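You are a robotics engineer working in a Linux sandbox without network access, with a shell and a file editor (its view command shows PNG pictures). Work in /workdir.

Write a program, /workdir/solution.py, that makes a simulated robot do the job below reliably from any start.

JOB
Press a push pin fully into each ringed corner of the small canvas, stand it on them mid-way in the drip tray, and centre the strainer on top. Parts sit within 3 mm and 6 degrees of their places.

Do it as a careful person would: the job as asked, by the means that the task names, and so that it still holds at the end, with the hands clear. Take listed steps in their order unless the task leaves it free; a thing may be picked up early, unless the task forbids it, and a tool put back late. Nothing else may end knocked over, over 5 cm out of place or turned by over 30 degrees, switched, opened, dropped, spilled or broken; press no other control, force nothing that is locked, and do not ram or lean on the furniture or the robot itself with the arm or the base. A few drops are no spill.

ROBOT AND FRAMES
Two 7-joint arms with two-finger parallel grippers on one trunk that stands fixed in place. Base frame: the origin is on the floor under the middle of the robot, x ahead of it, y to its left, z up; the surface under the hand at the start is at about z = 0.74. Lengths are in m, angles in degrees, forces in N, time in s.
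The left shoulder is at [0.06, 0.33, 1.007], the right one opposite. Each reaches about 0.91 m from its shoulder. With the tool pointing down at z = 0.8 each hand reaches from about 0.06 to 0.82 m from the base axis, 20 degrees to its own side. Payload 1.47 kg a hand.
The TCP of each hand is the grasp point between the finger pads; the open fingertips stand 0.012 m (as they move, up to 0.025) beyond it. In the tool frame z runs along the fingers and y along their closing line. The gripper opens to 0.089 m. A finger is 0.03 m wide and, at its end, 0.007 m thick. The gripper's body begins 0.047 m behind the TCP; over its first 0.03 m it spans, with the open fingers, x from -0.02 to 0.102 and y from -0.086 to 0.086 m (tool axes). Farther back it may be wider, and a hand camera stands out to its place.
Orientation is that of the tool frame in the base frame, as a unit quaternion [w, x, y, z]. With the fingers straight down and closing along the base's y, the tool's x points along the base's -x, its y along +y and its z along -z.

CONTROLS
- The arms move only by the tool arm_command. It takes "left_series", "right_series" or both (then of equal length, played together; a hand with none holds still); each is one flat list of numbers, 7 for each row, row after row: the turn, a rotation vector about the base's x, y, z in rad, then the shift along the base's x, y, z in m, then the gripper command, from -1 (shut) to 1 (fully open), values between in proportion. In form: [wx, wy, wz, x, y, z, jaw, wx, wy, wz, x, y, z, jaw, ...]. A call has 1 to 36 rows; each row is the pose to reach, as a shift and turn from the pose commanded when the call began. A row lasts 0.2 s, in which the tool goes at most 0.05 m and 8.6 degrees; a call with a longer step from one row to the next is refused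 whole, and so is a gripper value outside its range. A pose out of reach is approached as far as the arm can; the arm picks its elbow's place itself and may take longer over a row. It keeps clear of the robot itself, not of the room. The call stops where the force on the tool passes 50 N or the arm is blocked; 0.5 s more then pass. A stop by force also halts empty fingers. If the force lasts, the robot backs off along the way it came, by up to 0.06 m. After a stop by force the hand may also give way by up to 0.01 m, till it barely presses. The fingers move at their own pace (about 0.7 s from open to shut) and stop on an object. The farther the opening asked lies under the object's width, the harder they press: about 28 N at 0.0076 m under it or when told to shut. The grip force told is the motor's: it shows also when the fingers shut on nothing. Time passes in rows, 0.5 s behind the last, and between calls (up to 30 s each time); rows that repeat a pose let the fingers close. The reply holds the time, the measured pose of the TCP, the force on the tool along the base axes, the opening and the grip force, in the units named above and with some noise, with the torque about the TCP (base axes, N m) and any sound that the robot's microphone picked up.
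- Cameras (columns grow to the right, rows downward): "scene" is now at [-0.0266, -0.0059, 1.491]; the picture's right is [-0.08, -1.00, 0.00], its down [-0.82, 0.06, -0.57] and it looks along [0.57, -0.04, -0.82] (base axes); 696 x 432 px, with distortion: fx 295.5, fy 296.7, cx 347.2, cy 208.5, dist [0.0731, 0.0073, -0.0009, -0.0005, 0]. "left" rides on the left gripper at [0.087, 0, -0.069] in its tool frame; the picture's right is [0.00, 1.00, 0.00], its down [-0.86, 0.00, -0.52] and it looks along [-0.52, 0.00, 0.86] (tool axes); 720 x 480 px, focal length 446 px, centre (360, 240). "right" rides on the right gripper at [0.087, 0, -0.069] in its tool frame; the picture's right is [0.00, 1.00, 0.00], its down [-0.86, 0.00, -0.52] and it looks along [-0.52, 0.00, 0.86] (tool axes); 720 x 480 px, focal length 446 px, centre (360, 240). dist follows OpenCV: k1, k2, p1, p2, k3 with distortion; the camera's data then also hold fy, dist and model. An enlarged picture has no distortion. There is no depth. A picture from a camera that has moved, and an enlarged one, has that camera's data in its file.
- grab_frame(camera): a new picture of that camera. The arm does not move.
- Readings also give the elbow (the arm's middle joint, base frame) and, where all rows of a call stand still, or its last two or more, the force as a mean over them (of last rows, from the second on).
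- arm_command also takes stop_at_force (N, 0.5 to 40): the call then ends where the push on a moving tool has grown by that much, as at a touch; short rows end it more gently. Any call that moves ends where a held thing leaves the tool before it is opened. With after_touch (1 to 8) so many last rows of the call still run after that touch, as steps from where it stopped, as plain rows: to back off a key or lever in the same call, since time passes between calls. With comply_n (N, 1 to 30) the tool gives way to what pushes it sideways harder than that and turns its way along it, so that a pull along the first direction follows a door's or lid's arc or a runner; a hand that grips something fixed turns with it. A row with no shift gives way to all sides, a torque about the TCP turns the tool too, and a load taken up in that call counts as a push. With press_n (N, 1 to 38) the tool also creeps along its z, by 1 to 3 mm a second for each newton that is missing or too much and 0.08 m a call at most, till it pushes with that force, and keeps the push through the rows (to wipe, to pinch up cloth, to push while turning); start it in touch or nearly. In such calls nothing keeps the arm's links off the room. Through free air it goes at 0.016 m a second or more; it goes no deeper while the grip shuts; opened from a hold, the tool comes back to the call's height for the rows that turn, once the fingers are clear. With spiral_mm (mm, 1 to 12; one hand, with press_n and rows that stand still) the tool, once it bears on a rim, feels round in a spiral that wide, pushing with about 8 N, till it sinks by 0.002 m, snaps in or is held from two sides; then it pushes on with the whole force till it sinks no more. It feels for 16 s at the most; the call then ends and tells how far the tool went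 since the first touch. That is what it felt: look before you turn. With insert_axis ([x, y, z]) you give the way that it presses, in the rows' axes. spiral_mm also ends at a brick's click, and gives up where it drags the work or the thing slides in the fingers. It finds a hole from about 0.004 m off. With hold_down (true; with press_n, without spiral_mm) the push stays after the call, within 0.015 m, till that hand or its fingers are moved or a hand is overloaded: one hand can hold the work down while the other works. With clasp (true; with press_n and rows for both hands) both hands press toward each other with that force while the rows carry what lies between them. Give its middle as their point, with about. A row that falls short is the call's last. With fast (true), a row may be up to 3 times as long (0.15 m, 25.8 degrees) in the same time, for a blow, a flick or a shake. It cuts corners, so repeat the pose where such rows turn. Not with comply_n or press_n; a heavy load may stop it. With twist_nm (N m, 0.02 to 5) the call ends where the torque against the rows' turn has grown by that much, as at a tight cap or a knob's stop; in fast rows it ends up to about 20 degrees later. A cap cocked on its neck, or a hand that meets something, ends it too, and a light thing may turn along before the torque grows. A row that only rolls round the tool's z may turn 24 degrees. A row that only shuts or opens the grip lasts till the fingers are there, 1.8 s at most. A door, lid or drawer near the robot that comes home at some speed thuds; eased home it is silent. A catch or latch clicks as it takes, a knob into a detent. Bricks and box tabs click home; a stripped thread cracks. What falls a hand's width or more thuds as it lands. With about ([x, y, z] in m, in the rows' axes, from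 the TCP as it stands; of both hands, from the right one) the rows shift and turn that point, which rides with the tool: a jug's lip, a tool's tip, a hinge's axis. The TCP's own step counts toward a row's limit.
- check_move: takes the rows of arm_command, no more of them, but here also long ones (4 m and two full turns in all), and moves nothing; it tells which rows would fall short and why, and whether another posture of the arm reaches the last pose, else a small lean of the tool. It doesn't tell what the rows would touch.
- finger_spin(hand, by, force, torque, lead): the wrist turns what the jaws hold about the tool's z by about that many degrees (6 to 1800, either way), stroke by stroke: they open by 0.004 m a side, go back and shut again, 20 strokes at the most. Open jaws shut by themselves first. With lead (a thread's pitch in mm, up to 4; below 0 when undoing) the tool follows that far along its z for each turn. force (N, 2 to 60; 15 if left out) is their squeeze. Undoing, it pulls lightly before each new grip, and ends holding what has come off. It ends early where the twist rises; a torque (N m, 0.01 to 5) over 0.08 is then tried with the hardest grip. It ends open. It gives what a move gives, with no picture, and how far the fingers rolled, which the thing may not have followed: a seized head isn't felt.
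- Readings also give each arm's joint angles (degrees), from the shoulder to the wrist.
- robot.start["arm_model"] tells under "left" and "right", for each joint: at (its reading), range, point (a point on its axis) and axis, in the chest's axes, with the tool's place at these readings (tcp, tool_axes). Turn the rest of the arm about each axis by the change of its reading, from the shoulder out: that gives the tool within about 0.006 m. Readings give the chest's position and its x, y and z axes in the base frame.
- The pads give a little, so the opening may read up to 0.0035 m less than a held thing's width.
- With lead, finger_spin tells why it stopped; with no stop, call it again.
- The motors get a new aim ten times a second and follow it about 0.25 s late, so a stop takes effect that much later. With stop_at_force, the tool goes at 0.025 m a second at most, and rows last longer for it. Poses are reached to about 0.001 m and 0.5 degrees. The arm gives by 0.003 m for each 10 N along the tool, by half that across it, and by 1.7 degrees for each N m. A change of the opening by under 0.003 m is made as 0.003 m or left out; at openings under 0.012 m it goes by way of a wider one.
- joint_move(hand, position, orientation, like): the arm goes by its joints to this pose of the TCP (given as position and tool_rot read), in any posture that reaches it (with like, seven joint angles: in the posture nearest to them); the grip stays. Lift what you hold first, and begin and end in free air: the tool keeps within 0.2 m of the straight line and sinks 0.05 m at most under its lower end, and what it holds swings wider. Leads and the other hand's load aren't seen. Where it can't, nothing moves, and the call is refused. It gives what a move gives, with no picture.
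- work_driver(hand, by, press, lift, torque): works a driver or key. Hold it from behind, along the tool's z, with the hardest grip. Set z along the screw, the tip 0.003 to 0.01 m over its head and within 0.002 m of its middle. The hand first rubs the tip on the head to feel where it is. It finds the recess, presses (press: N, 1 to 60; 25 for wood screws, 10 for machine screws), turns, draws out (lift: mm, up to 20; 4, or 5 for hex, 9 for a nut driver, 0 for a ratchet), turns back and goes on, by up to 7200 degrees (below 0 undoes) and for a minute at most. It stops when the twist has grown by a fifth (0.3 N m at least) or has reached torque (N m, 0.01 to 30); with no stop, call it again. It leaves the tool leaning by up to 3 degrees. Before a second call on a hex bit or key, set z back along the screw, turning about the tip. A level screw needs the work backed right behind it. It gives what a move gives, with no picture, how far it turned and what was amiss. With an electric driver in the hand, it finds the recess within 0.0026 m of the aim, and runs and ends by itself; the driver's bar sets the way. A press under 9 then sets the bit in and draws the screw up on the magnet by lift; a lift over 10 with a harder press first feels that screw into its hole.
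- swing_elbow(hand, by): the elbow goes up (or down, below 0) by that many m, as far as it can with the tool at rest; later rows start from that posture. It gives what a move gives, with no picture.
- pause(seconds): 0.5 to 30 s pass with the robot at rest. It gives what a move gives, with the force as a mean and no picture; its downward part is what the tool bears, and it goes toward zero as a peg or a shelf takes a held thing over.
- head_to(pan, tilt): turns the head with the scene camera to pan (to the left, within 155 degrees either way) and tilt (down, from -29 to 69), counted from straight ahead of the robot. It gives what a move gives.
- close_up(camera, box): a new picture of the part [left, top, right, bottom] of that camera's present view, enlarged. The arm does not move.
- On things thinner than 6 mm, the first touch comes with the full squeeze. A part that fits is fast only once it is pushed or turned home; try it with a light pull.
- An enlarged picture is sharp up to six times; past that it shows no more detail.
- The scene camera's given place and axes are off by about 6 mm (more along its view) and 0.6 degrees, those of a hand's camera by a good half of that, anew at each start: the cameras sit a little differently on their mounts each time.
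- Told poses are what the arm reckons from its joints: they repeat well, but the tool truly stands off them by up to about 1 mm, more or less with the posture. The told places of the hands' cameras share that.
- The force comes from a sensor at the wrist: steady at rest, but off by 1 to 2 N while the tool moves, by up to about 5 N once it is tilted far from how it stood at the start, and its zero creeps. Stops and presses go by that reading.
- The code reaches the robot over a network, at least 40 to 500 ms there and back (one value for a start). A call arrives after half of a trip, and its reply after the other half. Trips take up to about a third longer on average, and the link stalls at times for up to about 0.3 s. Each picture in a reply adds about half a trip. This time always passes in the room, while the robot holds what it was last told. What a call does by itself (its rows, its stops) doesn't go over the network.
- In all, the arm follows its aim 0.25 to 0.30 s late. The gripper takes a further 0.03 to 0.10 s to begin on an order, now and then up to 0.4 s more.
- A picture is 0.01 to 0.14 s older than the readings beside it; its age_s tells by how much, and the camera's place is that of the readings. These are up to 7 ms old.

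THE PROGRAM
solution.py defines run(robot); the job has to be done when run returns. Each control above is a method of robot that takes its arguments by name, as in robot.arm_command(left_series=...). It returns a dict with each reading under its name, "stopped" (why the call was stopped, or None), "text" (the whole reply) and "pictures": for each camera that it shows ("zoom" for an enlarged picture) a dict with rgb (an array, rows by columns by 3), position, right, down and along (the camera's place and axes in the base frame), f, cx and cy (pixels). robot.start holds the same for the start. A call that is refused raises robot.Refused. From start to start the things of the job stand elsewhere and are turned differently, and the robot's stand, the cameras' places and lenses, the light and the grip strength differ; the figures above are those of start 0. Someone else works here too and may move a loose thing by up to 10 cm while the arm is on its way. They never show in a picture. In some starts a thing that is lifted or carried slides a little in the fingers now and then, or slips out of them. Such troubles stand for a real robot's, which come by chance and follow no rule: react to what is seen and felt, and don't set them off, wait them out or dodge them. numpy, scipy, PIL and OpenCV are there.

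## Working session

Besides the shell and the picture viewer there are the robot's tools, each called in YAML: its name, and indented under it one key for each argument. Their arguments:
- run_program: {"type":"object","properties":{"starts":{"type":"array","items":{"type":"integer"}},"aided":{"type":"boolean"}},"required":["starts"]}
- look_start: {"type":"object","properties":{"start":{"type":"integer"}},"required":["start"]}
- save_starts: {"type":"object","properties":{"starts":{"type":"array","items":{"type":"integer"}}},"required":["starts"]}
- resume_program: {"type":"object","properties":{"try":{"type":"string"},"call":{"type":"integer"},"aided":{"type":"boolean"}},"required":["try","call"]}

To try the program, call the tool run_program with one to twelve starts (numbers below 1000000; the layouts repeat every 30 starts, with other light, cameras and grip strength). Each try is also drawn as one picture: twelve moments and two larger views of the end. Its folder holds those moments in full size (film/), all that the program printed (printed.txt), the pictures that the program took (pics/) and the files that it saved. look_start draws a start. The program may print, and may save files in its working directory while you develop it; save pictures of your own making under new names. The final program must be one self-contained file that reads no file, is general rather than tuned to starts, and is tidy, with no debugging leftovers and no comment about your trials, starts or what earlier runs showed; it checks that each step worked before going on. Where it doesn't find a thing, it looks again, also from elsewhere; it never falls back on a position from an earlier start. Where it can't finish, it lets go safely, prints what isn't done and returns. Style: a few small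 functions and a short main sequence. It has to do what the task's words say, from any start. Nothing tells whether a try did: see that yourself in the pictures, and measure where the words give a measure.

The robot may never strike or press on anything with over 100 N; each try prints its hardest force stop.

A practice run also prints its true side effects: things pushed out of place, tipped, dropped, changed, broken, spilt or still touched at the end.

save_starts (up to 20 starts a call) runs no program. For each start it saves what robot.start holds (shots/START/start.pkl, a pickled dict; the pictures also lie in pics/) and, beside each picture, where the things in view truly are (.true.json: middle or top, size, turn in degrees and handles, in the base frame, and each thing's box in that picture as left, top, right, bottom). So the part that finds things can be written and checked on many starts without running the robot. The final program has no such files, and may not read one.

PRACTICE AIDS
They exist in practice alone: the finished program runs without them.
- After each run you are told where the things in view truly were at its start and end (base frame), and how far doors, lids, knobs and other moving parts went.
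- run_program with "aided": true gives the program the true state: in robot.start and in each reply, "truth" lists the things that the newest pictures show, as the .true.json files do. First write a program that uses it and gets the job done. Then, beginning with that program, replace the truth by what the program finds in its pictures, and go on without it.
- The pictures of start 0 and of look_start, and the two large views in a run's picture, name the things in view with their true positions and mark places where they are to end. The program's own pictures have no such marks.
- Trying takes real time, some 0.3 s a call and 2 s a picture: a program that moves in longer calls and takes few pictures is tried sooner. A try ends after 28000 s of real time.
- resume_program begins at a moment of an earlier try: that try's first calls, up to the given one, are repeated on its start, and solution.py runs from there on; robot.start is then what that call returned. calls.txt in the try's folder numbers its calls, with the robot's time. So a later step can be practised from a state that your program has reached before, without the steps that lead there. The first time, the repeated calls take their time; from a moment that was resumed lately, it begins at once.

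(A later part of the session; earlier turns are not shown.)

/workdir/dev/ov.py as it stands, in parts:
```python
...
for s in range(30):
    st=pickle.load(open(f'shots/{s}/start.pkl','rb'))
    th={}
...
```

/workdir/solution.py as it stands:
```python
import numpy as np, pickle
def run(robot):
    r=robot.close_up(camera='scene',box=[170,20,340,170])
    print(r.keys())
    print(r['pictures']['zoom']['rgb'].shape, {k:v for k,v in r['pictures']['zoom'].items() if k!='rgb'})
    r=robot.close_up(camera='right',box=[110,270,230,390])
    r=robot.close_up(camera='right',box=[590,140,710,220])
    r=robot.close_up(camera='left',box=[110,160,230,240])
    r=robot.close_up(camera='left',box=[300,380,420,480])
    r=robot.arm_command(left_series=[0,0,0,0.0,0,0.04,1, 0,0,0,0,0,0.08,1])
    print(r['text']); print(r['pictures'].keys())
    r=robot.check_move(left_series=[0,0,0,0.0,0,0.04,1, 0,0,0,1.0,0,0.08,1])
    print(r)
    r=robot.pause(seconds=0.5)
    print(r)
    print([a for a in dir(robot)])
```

```bash
cd /workdir; ls -R runs/004_start0; head -c 2500 runs/004_start0/printed.txt; cat runs/004_start0/calls.txt; cat runs/004_start0/pics/*zoom.json | head -c 600
```

```text
runs/004_start0:
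calls.txt
film
film.png
pics
printed.txt
solution.py

runs/004_start0/film:
00_0s.png
01_0s.png
02_0s.png
03_0s.png
04_0s.png
05_0s.png
06_4s.png
07_4s.png
08_4s.png
09_4s.png
10_4s.png
11_4s.png

runs/004_start0/pics:
000_left.json
000_left.png
000_right.json
000_right.png
000_scene.json
000_scene.png
001_zoom.json
001_zoom.png
002_zoom.json
002_zoom.png
003_zoom.json
003_zoom.png
004_zoom.json
004_zoom.png
005_zoom.json
005_zoom.png
dict_keys(['stopped', 'text', '2.99 times; it has an f, cx and cy of its own', 'pictures'])
(434, 696, 3) {'position': array([-0.0267, -0.0059,  1.491 ]), 'right': array([-0.0778, -0.997 ,  0.    ]), 'down': array([-0.8157,  0.0636, -0.575 ]), 'along': array([ 0.5733, -0.0447, -0.8181]), 'f': 884.9, 'cx': 616.4, 'cy': 545.5, 'age_s': 0.03}
time_s: 2.7
left_position: [0.4379, 0.2648, 1.0669]
left_tool_rot: [0.002, 0.001, 1.0, -0.001]
left_contact_force: [0.7, -0.4, 0.0]
left_torque: [0.07, 0.1, 0.0]
left_gripper_width: 0.0887
left_finger_force: 0.1
left_joint angles: [75.4, -33.5, -49.6, 118.2, -24.9, 85.3, -146.9]
left_elbow: [0.065, 0.4691, 1.27]
right_position: [0.4476, -0.1159, 1.0126]
right_tool_rot: [0.0, 0.0, 1.0, 0.0]
right_contact_force: [0.0, 0.0, -0.1]
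right_torque: [0.0, 0.0, 0.0]
right_gripper_width: 0.0887
right_finger_force: 0.0
right_joint angles: [34.9, -6.5, -5.7, 116.6, -0.7, 70.0, -150.5]
right_elbow: [0.078, -0.324, 1.304]
left joints allow a turn about the tool's z of: [70.0, -350.0]
chest position: [0.0, -0.0, 1.0071]
chest axes: [[1.0, 0.0, 0.0], [0.0, 1.0, 0.0001], [0.0, -0.0001, 1.0]]
head pan, tilt: [-4.5, 54.9]
dict_keys([])
{'stopped': None, 'text': 'left hand would fall short: row 2 (row 2: joint 1 at its end (1 is at the shoulder); short by 0.763 m and 0.0 degrees; no clear posture reaches the last pose from here)', 'left hand would fall short': 'row 2 (row 2: joint 1 at its end (1 is at the shoulder); short by 0.763 m and 0.0 degrees; no clear posture reaches the last pose from here)', 'pictures': {}}
{'stopped': None, 'text': 'time_s: 4.1\nleft_position: [0.438, 0.2648, 1.067]\nleft_tool_rot: [0.0, 0.001, 1.0, 0.0]\nleft_contact_force: [0.6, -0.6, 0.0]\nleft_mean force: [0.58, -0.57, -0.05]\nleft_torque: [0.09, 0.09, -0.01]\nleft_gripper_width: 0.0887\nleft_finger_force: 0.0\nleft_joint angles: [75.5, -33.3, -49.6, 118.0, -24.8, 85.4, -147.0]\nleft_elbow: [0.0661, 0.4681, 1.2701]\nright_position: [0.4476, -0.1159, 1.0126]\nright_tool_rot: [0.0, 0.0, 1.0, 0.0]\nright_contact_force: [0.1, 0.1, -0.1]\nright_mean force: [0.1, 0.1, -0.05]\nright_torque: [-0.02, 0.0, 0.0]\nright_gripper_width: 0.0887\nright_finger_force: 0.0\nright_joint angles: [34.9, -6.6, -5.7, 116.6, -0.7, 70.0, -150.5]\nright_elbow: [0.078, -0.324, 1.304]\nchest position: [0.0, 0.0001, 1.0071]\nchest axes: [[1.0, 0.0, 0.0], [0.0, 1.0, 0.0], [0.0, 0.0, 1.0]]\nhead pan, tilt: [-4.5, 54.9]', 'time_s': 4.1, 'left_position': [0.438, 0.2648, 1.067], 'left_tool_rot'1 0.2 s close_up
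2 0.5 s close_up
3 0.8 s close_up
4 1.1 s close_up
5 1.4 s close_up
6 2.7 s arm_command
7 2.9 s check_move
8 4.1 s pause
{"position": [-0.0267, -0.0059, 1.491], "right": [-0.0778, -0.997, 0.0], "down": [-0.8157, 0.0636, -0.575], "along": [0.5733, -0.0447, -0.8181], "f": 884.9, "cx": 616.4, "cy": 545.5, "age_s": 0.03}{"position": [0.3605, -0.1157, 1.0823], "right": [-0.0004, 1.0, -0.001], "down": [0.8558, 0.0009, 0.5174], "along": [0.5174, -0.0007, -0.8558], "f": 1784.3, "cx": 1120.0, "cy": -120.0, "age_s": 0.044}{"position": [0.3606, -0.1157, 1.0823], "right": [-0.0003, 1.0, -0.0011], "down": [0.8558, 0.0008, 0.5173], "along": [0.5173, -0.0008, -0.8558], "f": 2676.4, "cx": -1380.0, "cy": 600.0, "age_s": 0.022}{"
```

```bash
cd /workdir; cat > dev/mont.py <<'E'
import sys,cv2,numpy as np
# mont.py out cols scale files...
out,cols,sc=sys.argv[1],int(sys.argv[2]),float(sys.argv[3])
ims=[]
for f in sys.argv[4:]:
    i=cv2.imread(f); c=np.zeros((480,720,3),np.uint8); k=min(1,720/i.shape[1],480/i.shape[0]); i=cv2.resize(i,None,fx=k,fy=k,interpolation=cv2.INTER_AREA); c[:i.shape[0],:i.shape[1]]=i
    c=cv2.resize(c,None,fx=sc,fy=sc,interpolation=cv2.INTER_AREA)
    cv2.putText(c,f.split('/')[-1][:-4],(3,14),0,.45,(0,0,255),1); ims.append(c)
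while len(ims)%cols: ims.append(ims[0]*0)
cv2.imwrite(out,np.vstack([np.hstack(ims[i:i+cols]) for i in range(0,len(ims),cols)]))
E
python3 dev/mont.py dev/m.png 2 1 runs/004_start0/pics/*zoom.png
```

```text
(no output)
```

View /workdir/dev/m.png

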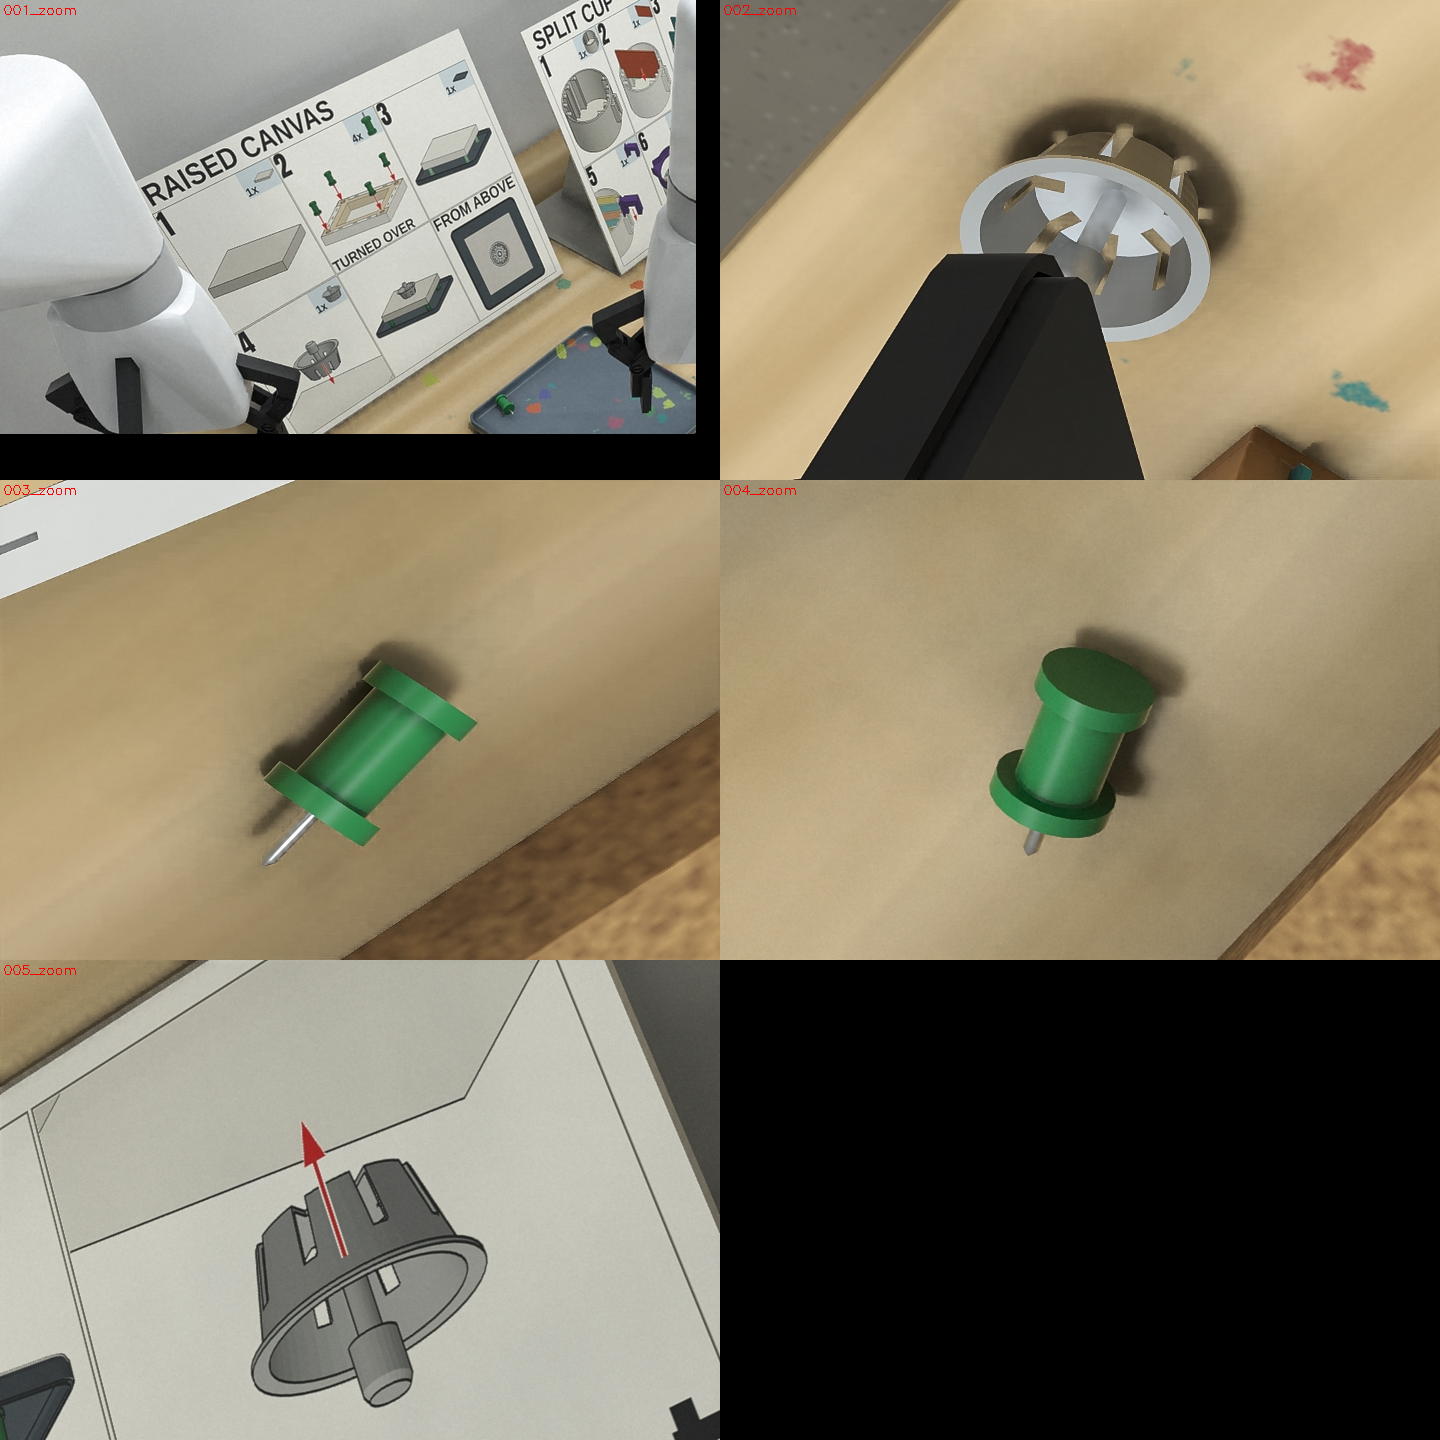

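```bash
cd /workdir; cat > dev/base.py <<'E'
import pickle
import numpy as np
import cv2
from scipy.spatial.transform import Rotation as Rot

UP = np.array([0., 0., 1.])
def unit(v):
    v = np.asarray(v, float); return v / np.linalg.norm(v)
def rot(axis, deg):
    return Rot.from_rotvec(unit(axis) * np.radians(deg)).as_matrix()
DOWN = np.diag([-1., 1., -1.])
def tool(yaw, tilt=0.):
    """tilt>0: fingers point toward heading yaw, camera on the low side; <0 camera on top"""
    return rot(UP, yaw) @ rot([0, 1, 0], -tilt) @ DOWN
def jaw(w):
    return float(np.clip(w / 0.089 * 2 - 1, -1, 1))

class Bot:
    def __init__(s, robot):
        s.r = robot; s.last = dict(robot.start); s.jaw = {'left': 1., 'right': 1.}; s.log = []
    def note(s, r):
        s.last.update({k: v for k, v in r.items() if k != 'pictures'}); return r
    def pose(s, h):
        w, x, y, z = s.last[h + '_tool_rot']
        return np.array(s.last[h + '_position']), Rot.from_quat([x, y, z, w]).as_matrix()
    def rows(s, h, p, R, step, turn, n=None):
        p0, R0 = s.pose(h)
        d = np.asarray(p, float) - p0; w = Rot.from_matrix((R0 if R is None else R) @ R0.T).as_rotvec()
        n = n or max(1, int(np.ceil(max(np.linalg.norm(d) / step, np.degrees(np.linalg.norm(w)) / turn))))
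        return [[*(w * k / n), *(d * k / n), s.jaw[h]] for k in range(1, n + 1)]
    def go(s, h, p, R=None, step=.035, turn=7.5, **kw):
        while True:
            rows = s.rows(h, p, R, step, turn)
            r = s.note(s.r.arm_command(**{h + '_series': [float(v) for row in rows[:36] for v in row]}, **kw))
            if r['stopped']: print('STOP', h, r['stopped'])
            if len(rows) <= 36 or r['stopped']: return r
    def grip(s, h, w):
        s.jaw[h] = jaw(w)
        return s.note(s.r.arm_command(**{h + '_series': [0, 0, 0, 0, 0, 0, s.jaw[h]] * 2}))
    def jmove(s, h, p, R, like=None):
        x, y, z, w = Rot.from_matrix(R).as_quat()
        kw = {} if like is None else {'like': [float(v) for v in like]}
        return s.note(s.r.joint_move(hand=h, position=[float(v) for v in p], orientation=[w, x, y, z], **kw))
    def pause(s, t=.5):
        return s.note(s.r.pause(seconds=t))
    def pic(s, cam, box=None):
        r = s.r.grab_frame(camera=cam) if box is None else s.r.close_up(camera=cam, box=[int(v) for v in box])
        p = list(r['pictures'].values())[0]
        s.note(r)
        s.log.append((cam, box, p, dict(s.last)))
        return p
    def show(s, h, tag=''):
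        L = s.last
        print(tag, 't', L['time_s'], L[h + '_position'], L[h + '_tool_rot'], 'F', L[h + '_contact_force'], 'T', L[h+'_torque'], 'w', L[h + '_gripper_width'], L[h + '_finger_force'], 'q', L[h + '_joint angles'], {k:v for k,v in L.items() if 'sound' in k or 'heard' in k})
    def dump(s):
        pickle.dump(s.log, open('log.pkl', 'wb'))

def project(pic, P):
    d = np.asarray(P, float) - pic['position']
    z = d @ pic['along']
    return np.stack([pic['cx'] + pic['f'] * (d @ pic['right']) / z, pic['cy'] + pic['f'] * (d @ pic['down']) / z], -1)
def ray(pic, uv):
    uv = np.asarray(uv, float)
    return pic['along'] + ((uv[..., :1] - pic['cx']) * pic['right'] + (uv[..., 1:] - pic['cy']) * pic['down']) / pic['f']
def on_plane(pic, uv, z):
    d = ray(pic, uv)
    return pic['position'] + d * (z - pic['position'][2]) / d[..., 2:]
def box_at(pic, P, zoom=6):
    u, v = project(pic, P); w, h = 360 / zoom, 240 / zoom
    u = np.clip(u, w, 720 - w); v = np.clip(v, h, 480 - h)
    return [u - w, v - h, u + w, v + h]
E
cat > dev/e1.py <<'E'
def run(robot):
    b=Bot(robot)
    # camera straight down over things (right hand, tilt -31 => camera on top)
    def over(h,P,dist,yaw=0):
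        R=tool(yaw,-31.2)
        cam=np.array(P)+UP*dist
        b.go(h,cam-R@np.array([.087,0,-.069]),R); b.pause(); b.show(h)
        return b.pic(h)
    p=over('right',[0.416,0.024,0.757],0.22)
    for sx,sy in [(1,1),(-1,-1)]:
        c=np.array([0.416,0.024,0.757])+rot(UP,-154)@np.array([sx*.062,sy*.062,0])
        b.pic('right',box_at(p,c))
    p=over('right',[0.513,0.114,0.747],0.2); b.pic('right',box_at(p,[0.513,0.114,0.747],4))
    p=over('right',[0.66,-0.04,0.747],0.28)
    p=over('right',[0.657,-0.296,0.757],0.2); b.pic('right',box_at(p,[0.657,-0.296,0.757],3))
    b.go('right',[0.45,-0.1,1.0],tool(0)); b.grip('right',0.015)
    b.pic('right')
    # left camera looks along -y at the right hand
    Rl=tool(-90,58.8)
    cam=np.array([0.45,0.25,1.0])
    b.go('left',cam-Rl@np.array([.087,0,-.069]),Rl); b.pause(); b.show('left')
    p=b.pic('left'); b.pic('left',box_at(p,[0.45,-0.1,1.0],5))
    b.go('right',[0.45,-0.1,1.0],tool(-90)); b.pause(); b.show('right')
    p=b.pic('left'); b.pic('left',box_at(p,[0.45,-0.1,1.01],3))
    b.grip('right',0.089); b.pic('left',box_at(p,[0.45,-0.1,1.01],3))
    b.grip('right',0.04); b.show('right'); b.pic('left',box_at(p,[0.45,-0.1,1.01],3))
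    b.dump()
E
cat dev/base.py dev/e1.py > solution.py
```

```text
(no output)
```

run_program:
  starts: [0]

```text
start 0: the program ran to its end; ended at 34 s after 31 calls; force stops 0; side effects: none; picture: runs/005_start0/film.png
truly, at the start (base frame, m): small white canvas middle [0.416, 0.024, 0.748], turned -154.0 degrees; pouring strainer middle [0.657, -0.296, 0.757], turned 119.0 degrees; large push pin middle [0.692, 0.063, 0.751], turned 120.0 degrees; large push pin middle [0.614, -0.099, 0.751], turned -146.0 degrees; large push pin middle [0.635, 0.179, 0.747], turned 140.0 degrees; large push pin middle [0.513, 0.114, 0.747], turned -121.0 degrees; cork block middle [0.553, 0.15, 0.75], turned -45.0 degrees; drip tray middle [0.677, -0.038, 0.747], turned -45.0 degrees; medium divider middle [0.776, -0.291, 0.775], turned -45.0 degrees
truly, at the end (base frame, m): small white canvas middle [0.416, 0.024, 0.748], turned -154.0 degrees; pouring strainer middle [0.657, -0.296, 0.757], turned 119.0 degrees; large push pin middle [0.692, 0.063, 0.751], turned 120.0 degrees; large push pin middle [0.614, -0.099, 0.751], turned -146.0 degrees; large push pin middle [0.635, 0.179, 0.747], turned 140.0 degrees; large push pin middle [0.513, 0.114, 0.747], turned -121.0 degrees; cork block middle [0.553, 0.15, 0.75], turned -45.0 degrees; drip tray middle [0.677, -0.038, 0.747], turned -45.0 degrees; medium divider middle [0.776, -0.291, 0.775], turned -45.0 degrees; short divider middle [0.799, -0.269, 0.775], turned -45.0 degrees
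 t 3.9 [0.4548, 0.0238, 0.8739] [-0.267, -0.002, 0.964, 0.001] F [0.2, 0.3, 0.1] T [-0.04, 0.03, 0.01] w 0.0887 0.1 q [33.8, 38.0, 0.4, 78.9, 16.6, 89.4, -150.1] {}
 t 7.5 [0.5136, 0.0787, 0.8539] [-0.271, 0.003, 0.963, -0.001] F [0.1, 0.2, 0.2] T [-0.03, 0.01, -0.01] w 0.0887 0.0 q [33.5, 72.5, 4.4, 21.9, 14.6, 111.1, -141.7] {}
 t 10.2 [0.5159, 0.0757, 0.8551] [-0.27, 0.003, 0.963, -0.001] F [0.1, 0.2, 0.1] T [-0.03, 0.02, 0.0] w 0.0887 0.0 q [33.1, 72.0, 4.8, 22.7, 14.0, 110.8, -141.9] {}
 t 14.7 [0.6048, -0.1111, 0.8534] [-0.269, 0.001, 0.963, 0.0] F [0.3, 0.1, 0.2] T [-0.01, 0.04, -0.01] w 0.0887 0.0 q [16.8, 69.4, 3.5, 26.9, 6.9, 113.4, -159.9] {}
 t 24.0 [0.4463, 0.1785, 1.0249] [0.266, 0.473, 0.796, -0.268] F [-0.8, -0.7, 0.1] T [0.09, -0.09, 0.1] w 0.0887 0.0 q [110.6, -115.5, -53.7, 137.1, -72.7, 89.3, -175.5] {}
 t 29.1 [0.4499, -0.0992, 1.0004] [-0.001, 0.706, 0.708, 0.0] F [-0.2, -0.3, 0.0] T [0.05, -0.04, 0.0] w 0.0143 0.0 q [16.7, -4.4, 13.5, 116.1, 1.2, 68.2, -60.6] {}
 t 33.3 [0.4499, -0.0992, 1.0004] [-0.001, 0.706, 0.708, 0.0] F [-0.2, -0.1, 0.0] T [0.02, -0.02, 0.0] w 0.04 0.0 q [16.7, -4.4, 13.5, 116.1, 1.2, 68.2, -60.6] {}
```

```bash
cd /workdir; ls runs/005_start0 runs/005_start0/pics; python3 dev/mont.py dev/m.png 3 0.72 $(ls runs/005_start0/pics/*.png | tail -n +4)
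```

```text
runs/005_start0:
calls.txt
film
film.png
log.pkl
pics
printed.txt
solution.py

runs/005_start0/pics:
000_left.json
000_left.png
000_right.json
000_right.png
000_scene.json
000_scene.png
003_right.json
003_right.png
004_zoom.json
004_zoom.png
005_zoom.json
005_zoom.png
009_right.json
009_right.png
010_zoom.json
010_zoom.png
013_right.json
013_right.png
017_right.json
017_right.png
018_zoom.json
018_zoom.png
022_right.json
022_right.png
025_left.json
025_left.png
026_zoom.json
026_zoom.png
030_left.json
030_left.png
031_zoom.json
031_zoom.png
034_zoom.json
034_zoom.png
036_zoom.json
036_zoom.png
```

View /workdir/dev/m.png

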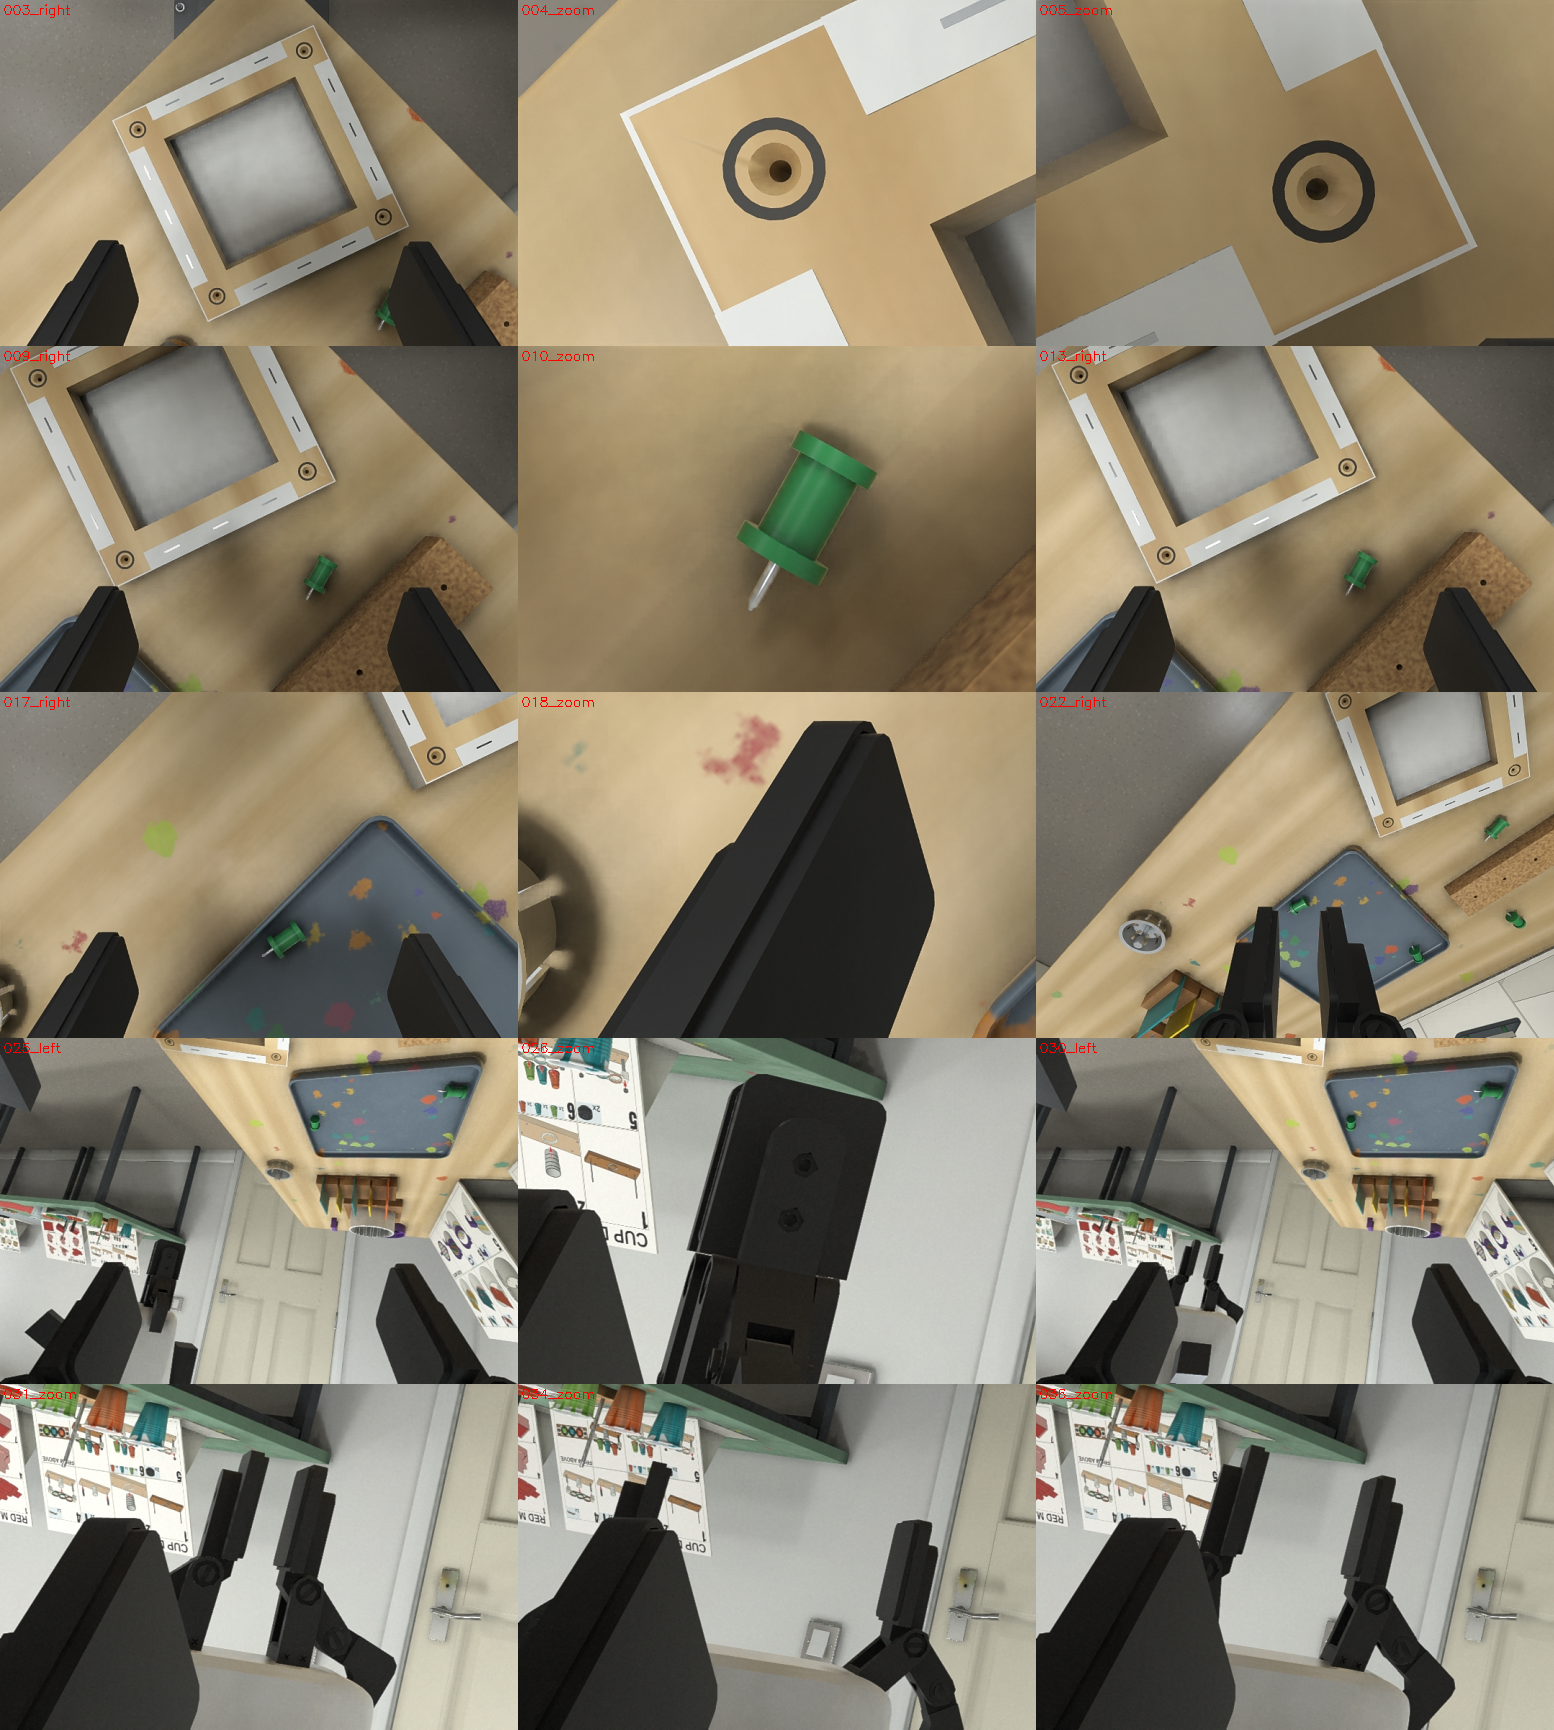

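```bash
cd /workdir; cat > dev/meas1.py <<'E'
import sys; sys.path.insert(0,'dev')
from base import *
from scipy.optimize import least_squares
from scipy import ndimage as ni
log=pickle.load(open('runs/005_start0/log.pkl','rb'))
p=log[4][2]; im=p['rgb'].astype(float)
print(p['position'],p['f'])
g=(im[...,1]-im[...,0])/(im.sum(2)+30)
m=(g>0.02).astype(np.uint8); m=cv2.morphologyEx(m,cv2.MORPH_OPEN,np.ones((3,3)))
c=max(cv2.findContours(m,0,1)[0],key=len)[:,0].astype(float)
P=on_plane(p,c+.5,0.7472)[:,:2]; P-=P.mean(0)
(cx,cy),(w,h),a=cv2.minAreaRect((P*1e3).astype(np.float32)); print(w,h,a)
a=np.radians(a); Q=(P*1e3-[cx,cy])@np.array([[np.cos(a),-np.sin(a)],[np.sin(a),np.cos(a)]])
if w<h: Q=Q[:,::-1]
for s in np.arange(-10.5,10.6,.75):
    k=abs(Q[:,0]-s)<.2
    if k.any(): print(round(s,2),np.round([Q[k,1].min(),Q[k,1].max(),np.ptp(Q[k,1])],2))
print(on_plane(p,np.array([[752-518,610-346],[776-518,563-346]])/.72,0.7477))
p=log[0][2]
pts=np.array([[138,129],[304,50],[383,217],[217,296],[113,120],[314,26],[408,226],[208,321],[165,139],[296,77],[357,208],[226,270]])/.72
Q=on_plane(p,pts,.757)
for k in (0,4,8): print(np.linalg.norm(Q[k:k+4]-np.roll(Q[k:k+4],1,0),axis=1),Q[k:k+4].mean(0))
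E
python3 dev/meas1.py
cat > dev/ov3.py <<'E'
import pickle,json,numpy as np,cv2,sys
sys.path.insert(0,'dev')
from base import *
out=[]
for s in range(30):
    st=pickle.load(open(f'shots/{s}/start.pkl','rb'))
    p=st['pictures']['scene']
    X,Y=np.meshgrid(np.linspace(.92,.2,330),np.linspace(.35,-.33,310),indexing='ij')
    P=np.stack([X,Y,X*0+.745],-1); d=P-p['position']
    x=d@p['right']/(d@p['along']); y=d@p['down']/(d@p['along']); r2=x*x+y*y; k=1+p['dist'][0]*r2+p['dist'][1]*r2*r2
    o=cv2.remap(p['rgb'],(p['cx']+p['f']*x*k).astype('f'),(p['cy']+p['fy']*y*k).astype('f'),cv2.INTER_CUBIC)
    cv2.putText(o,str(s),(5,20),0,.7,(255,0,0),2); out.append(o)
cv2.imwrite('dev/m.png',np.vstack([np.hstack(out[i:i+6]) for i in range(0,30,6)])[...,::-1])
E
python3 dev/ov3.py
```

```text
[0.4751 0.0793 0.9587] 1784.3
15.717974662780762 21.64038848876953 59.93861389160156
-10.5 [-6.8   7.65 14.46]
-9.75 [-7.84  7.83 15.67]
-9.0 [-7.83  7.84 15.67]
-8.25 [-7.82  7.84 15.66]
-7.5 [-7.82  7.86 15.67]
-6.75 [-5.51  5.29 10.81]
-6.0 [-5.45  5.34 10.79]
-5.25 [-5.44  5.37 10.81]
-4.5 [-5.44  5.32 10.76]
-3.75 [-5.53  5.34 10.87]
-3.0 [-5.51  5.34 10.85]
-2.25 [-5.51  5.31 10.82]
-1.5 [-5.5   5.35 10.85]
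-0.75 [-5.54  5.32 10.87]
0.0 [-5.51  5.32 10.84]
0.75 [-5.57  5.29 10.87]
1.5 [-5.56  5.31 10.87]
2.25 [-5.54  5.31 10.85]
3.0 [-5.53  5.28 10.81]
3.75 [-5.57  5.29 10.87]
4.5 [-5.56  5.29 10.85]
5.25 [-5.56  5.26 10.82]
6.0 [-5.59  5.22 10.81]
6.75 [-5.53  5.22 10.75]
7.5 [-7.38  7.08 14.46]
8.25 [-7.42  7.16 14.58]
9.0 [-7.45  7.11 14.56]
9.75 [-7.44  7.11 14.55]
10.5 [-7.16  6.98 14.14]
[[0.52771723 0.10947074 0.7477    ]
 [0.52003251 0.11344863 0.7477    ]]
[0.12742589 0.12667906 0.12750646 0.12700017] [0.41647512 0.02509294 0.757     ]
[0.15333416 0.15286345 0.15253525 0.1529981 ] [0.41667512 0.02528975 0.757     ]
[0.09968118 0.09989701 0.09973052 0.10009452] [0.41679416 0.02541835 0.757     ]
```

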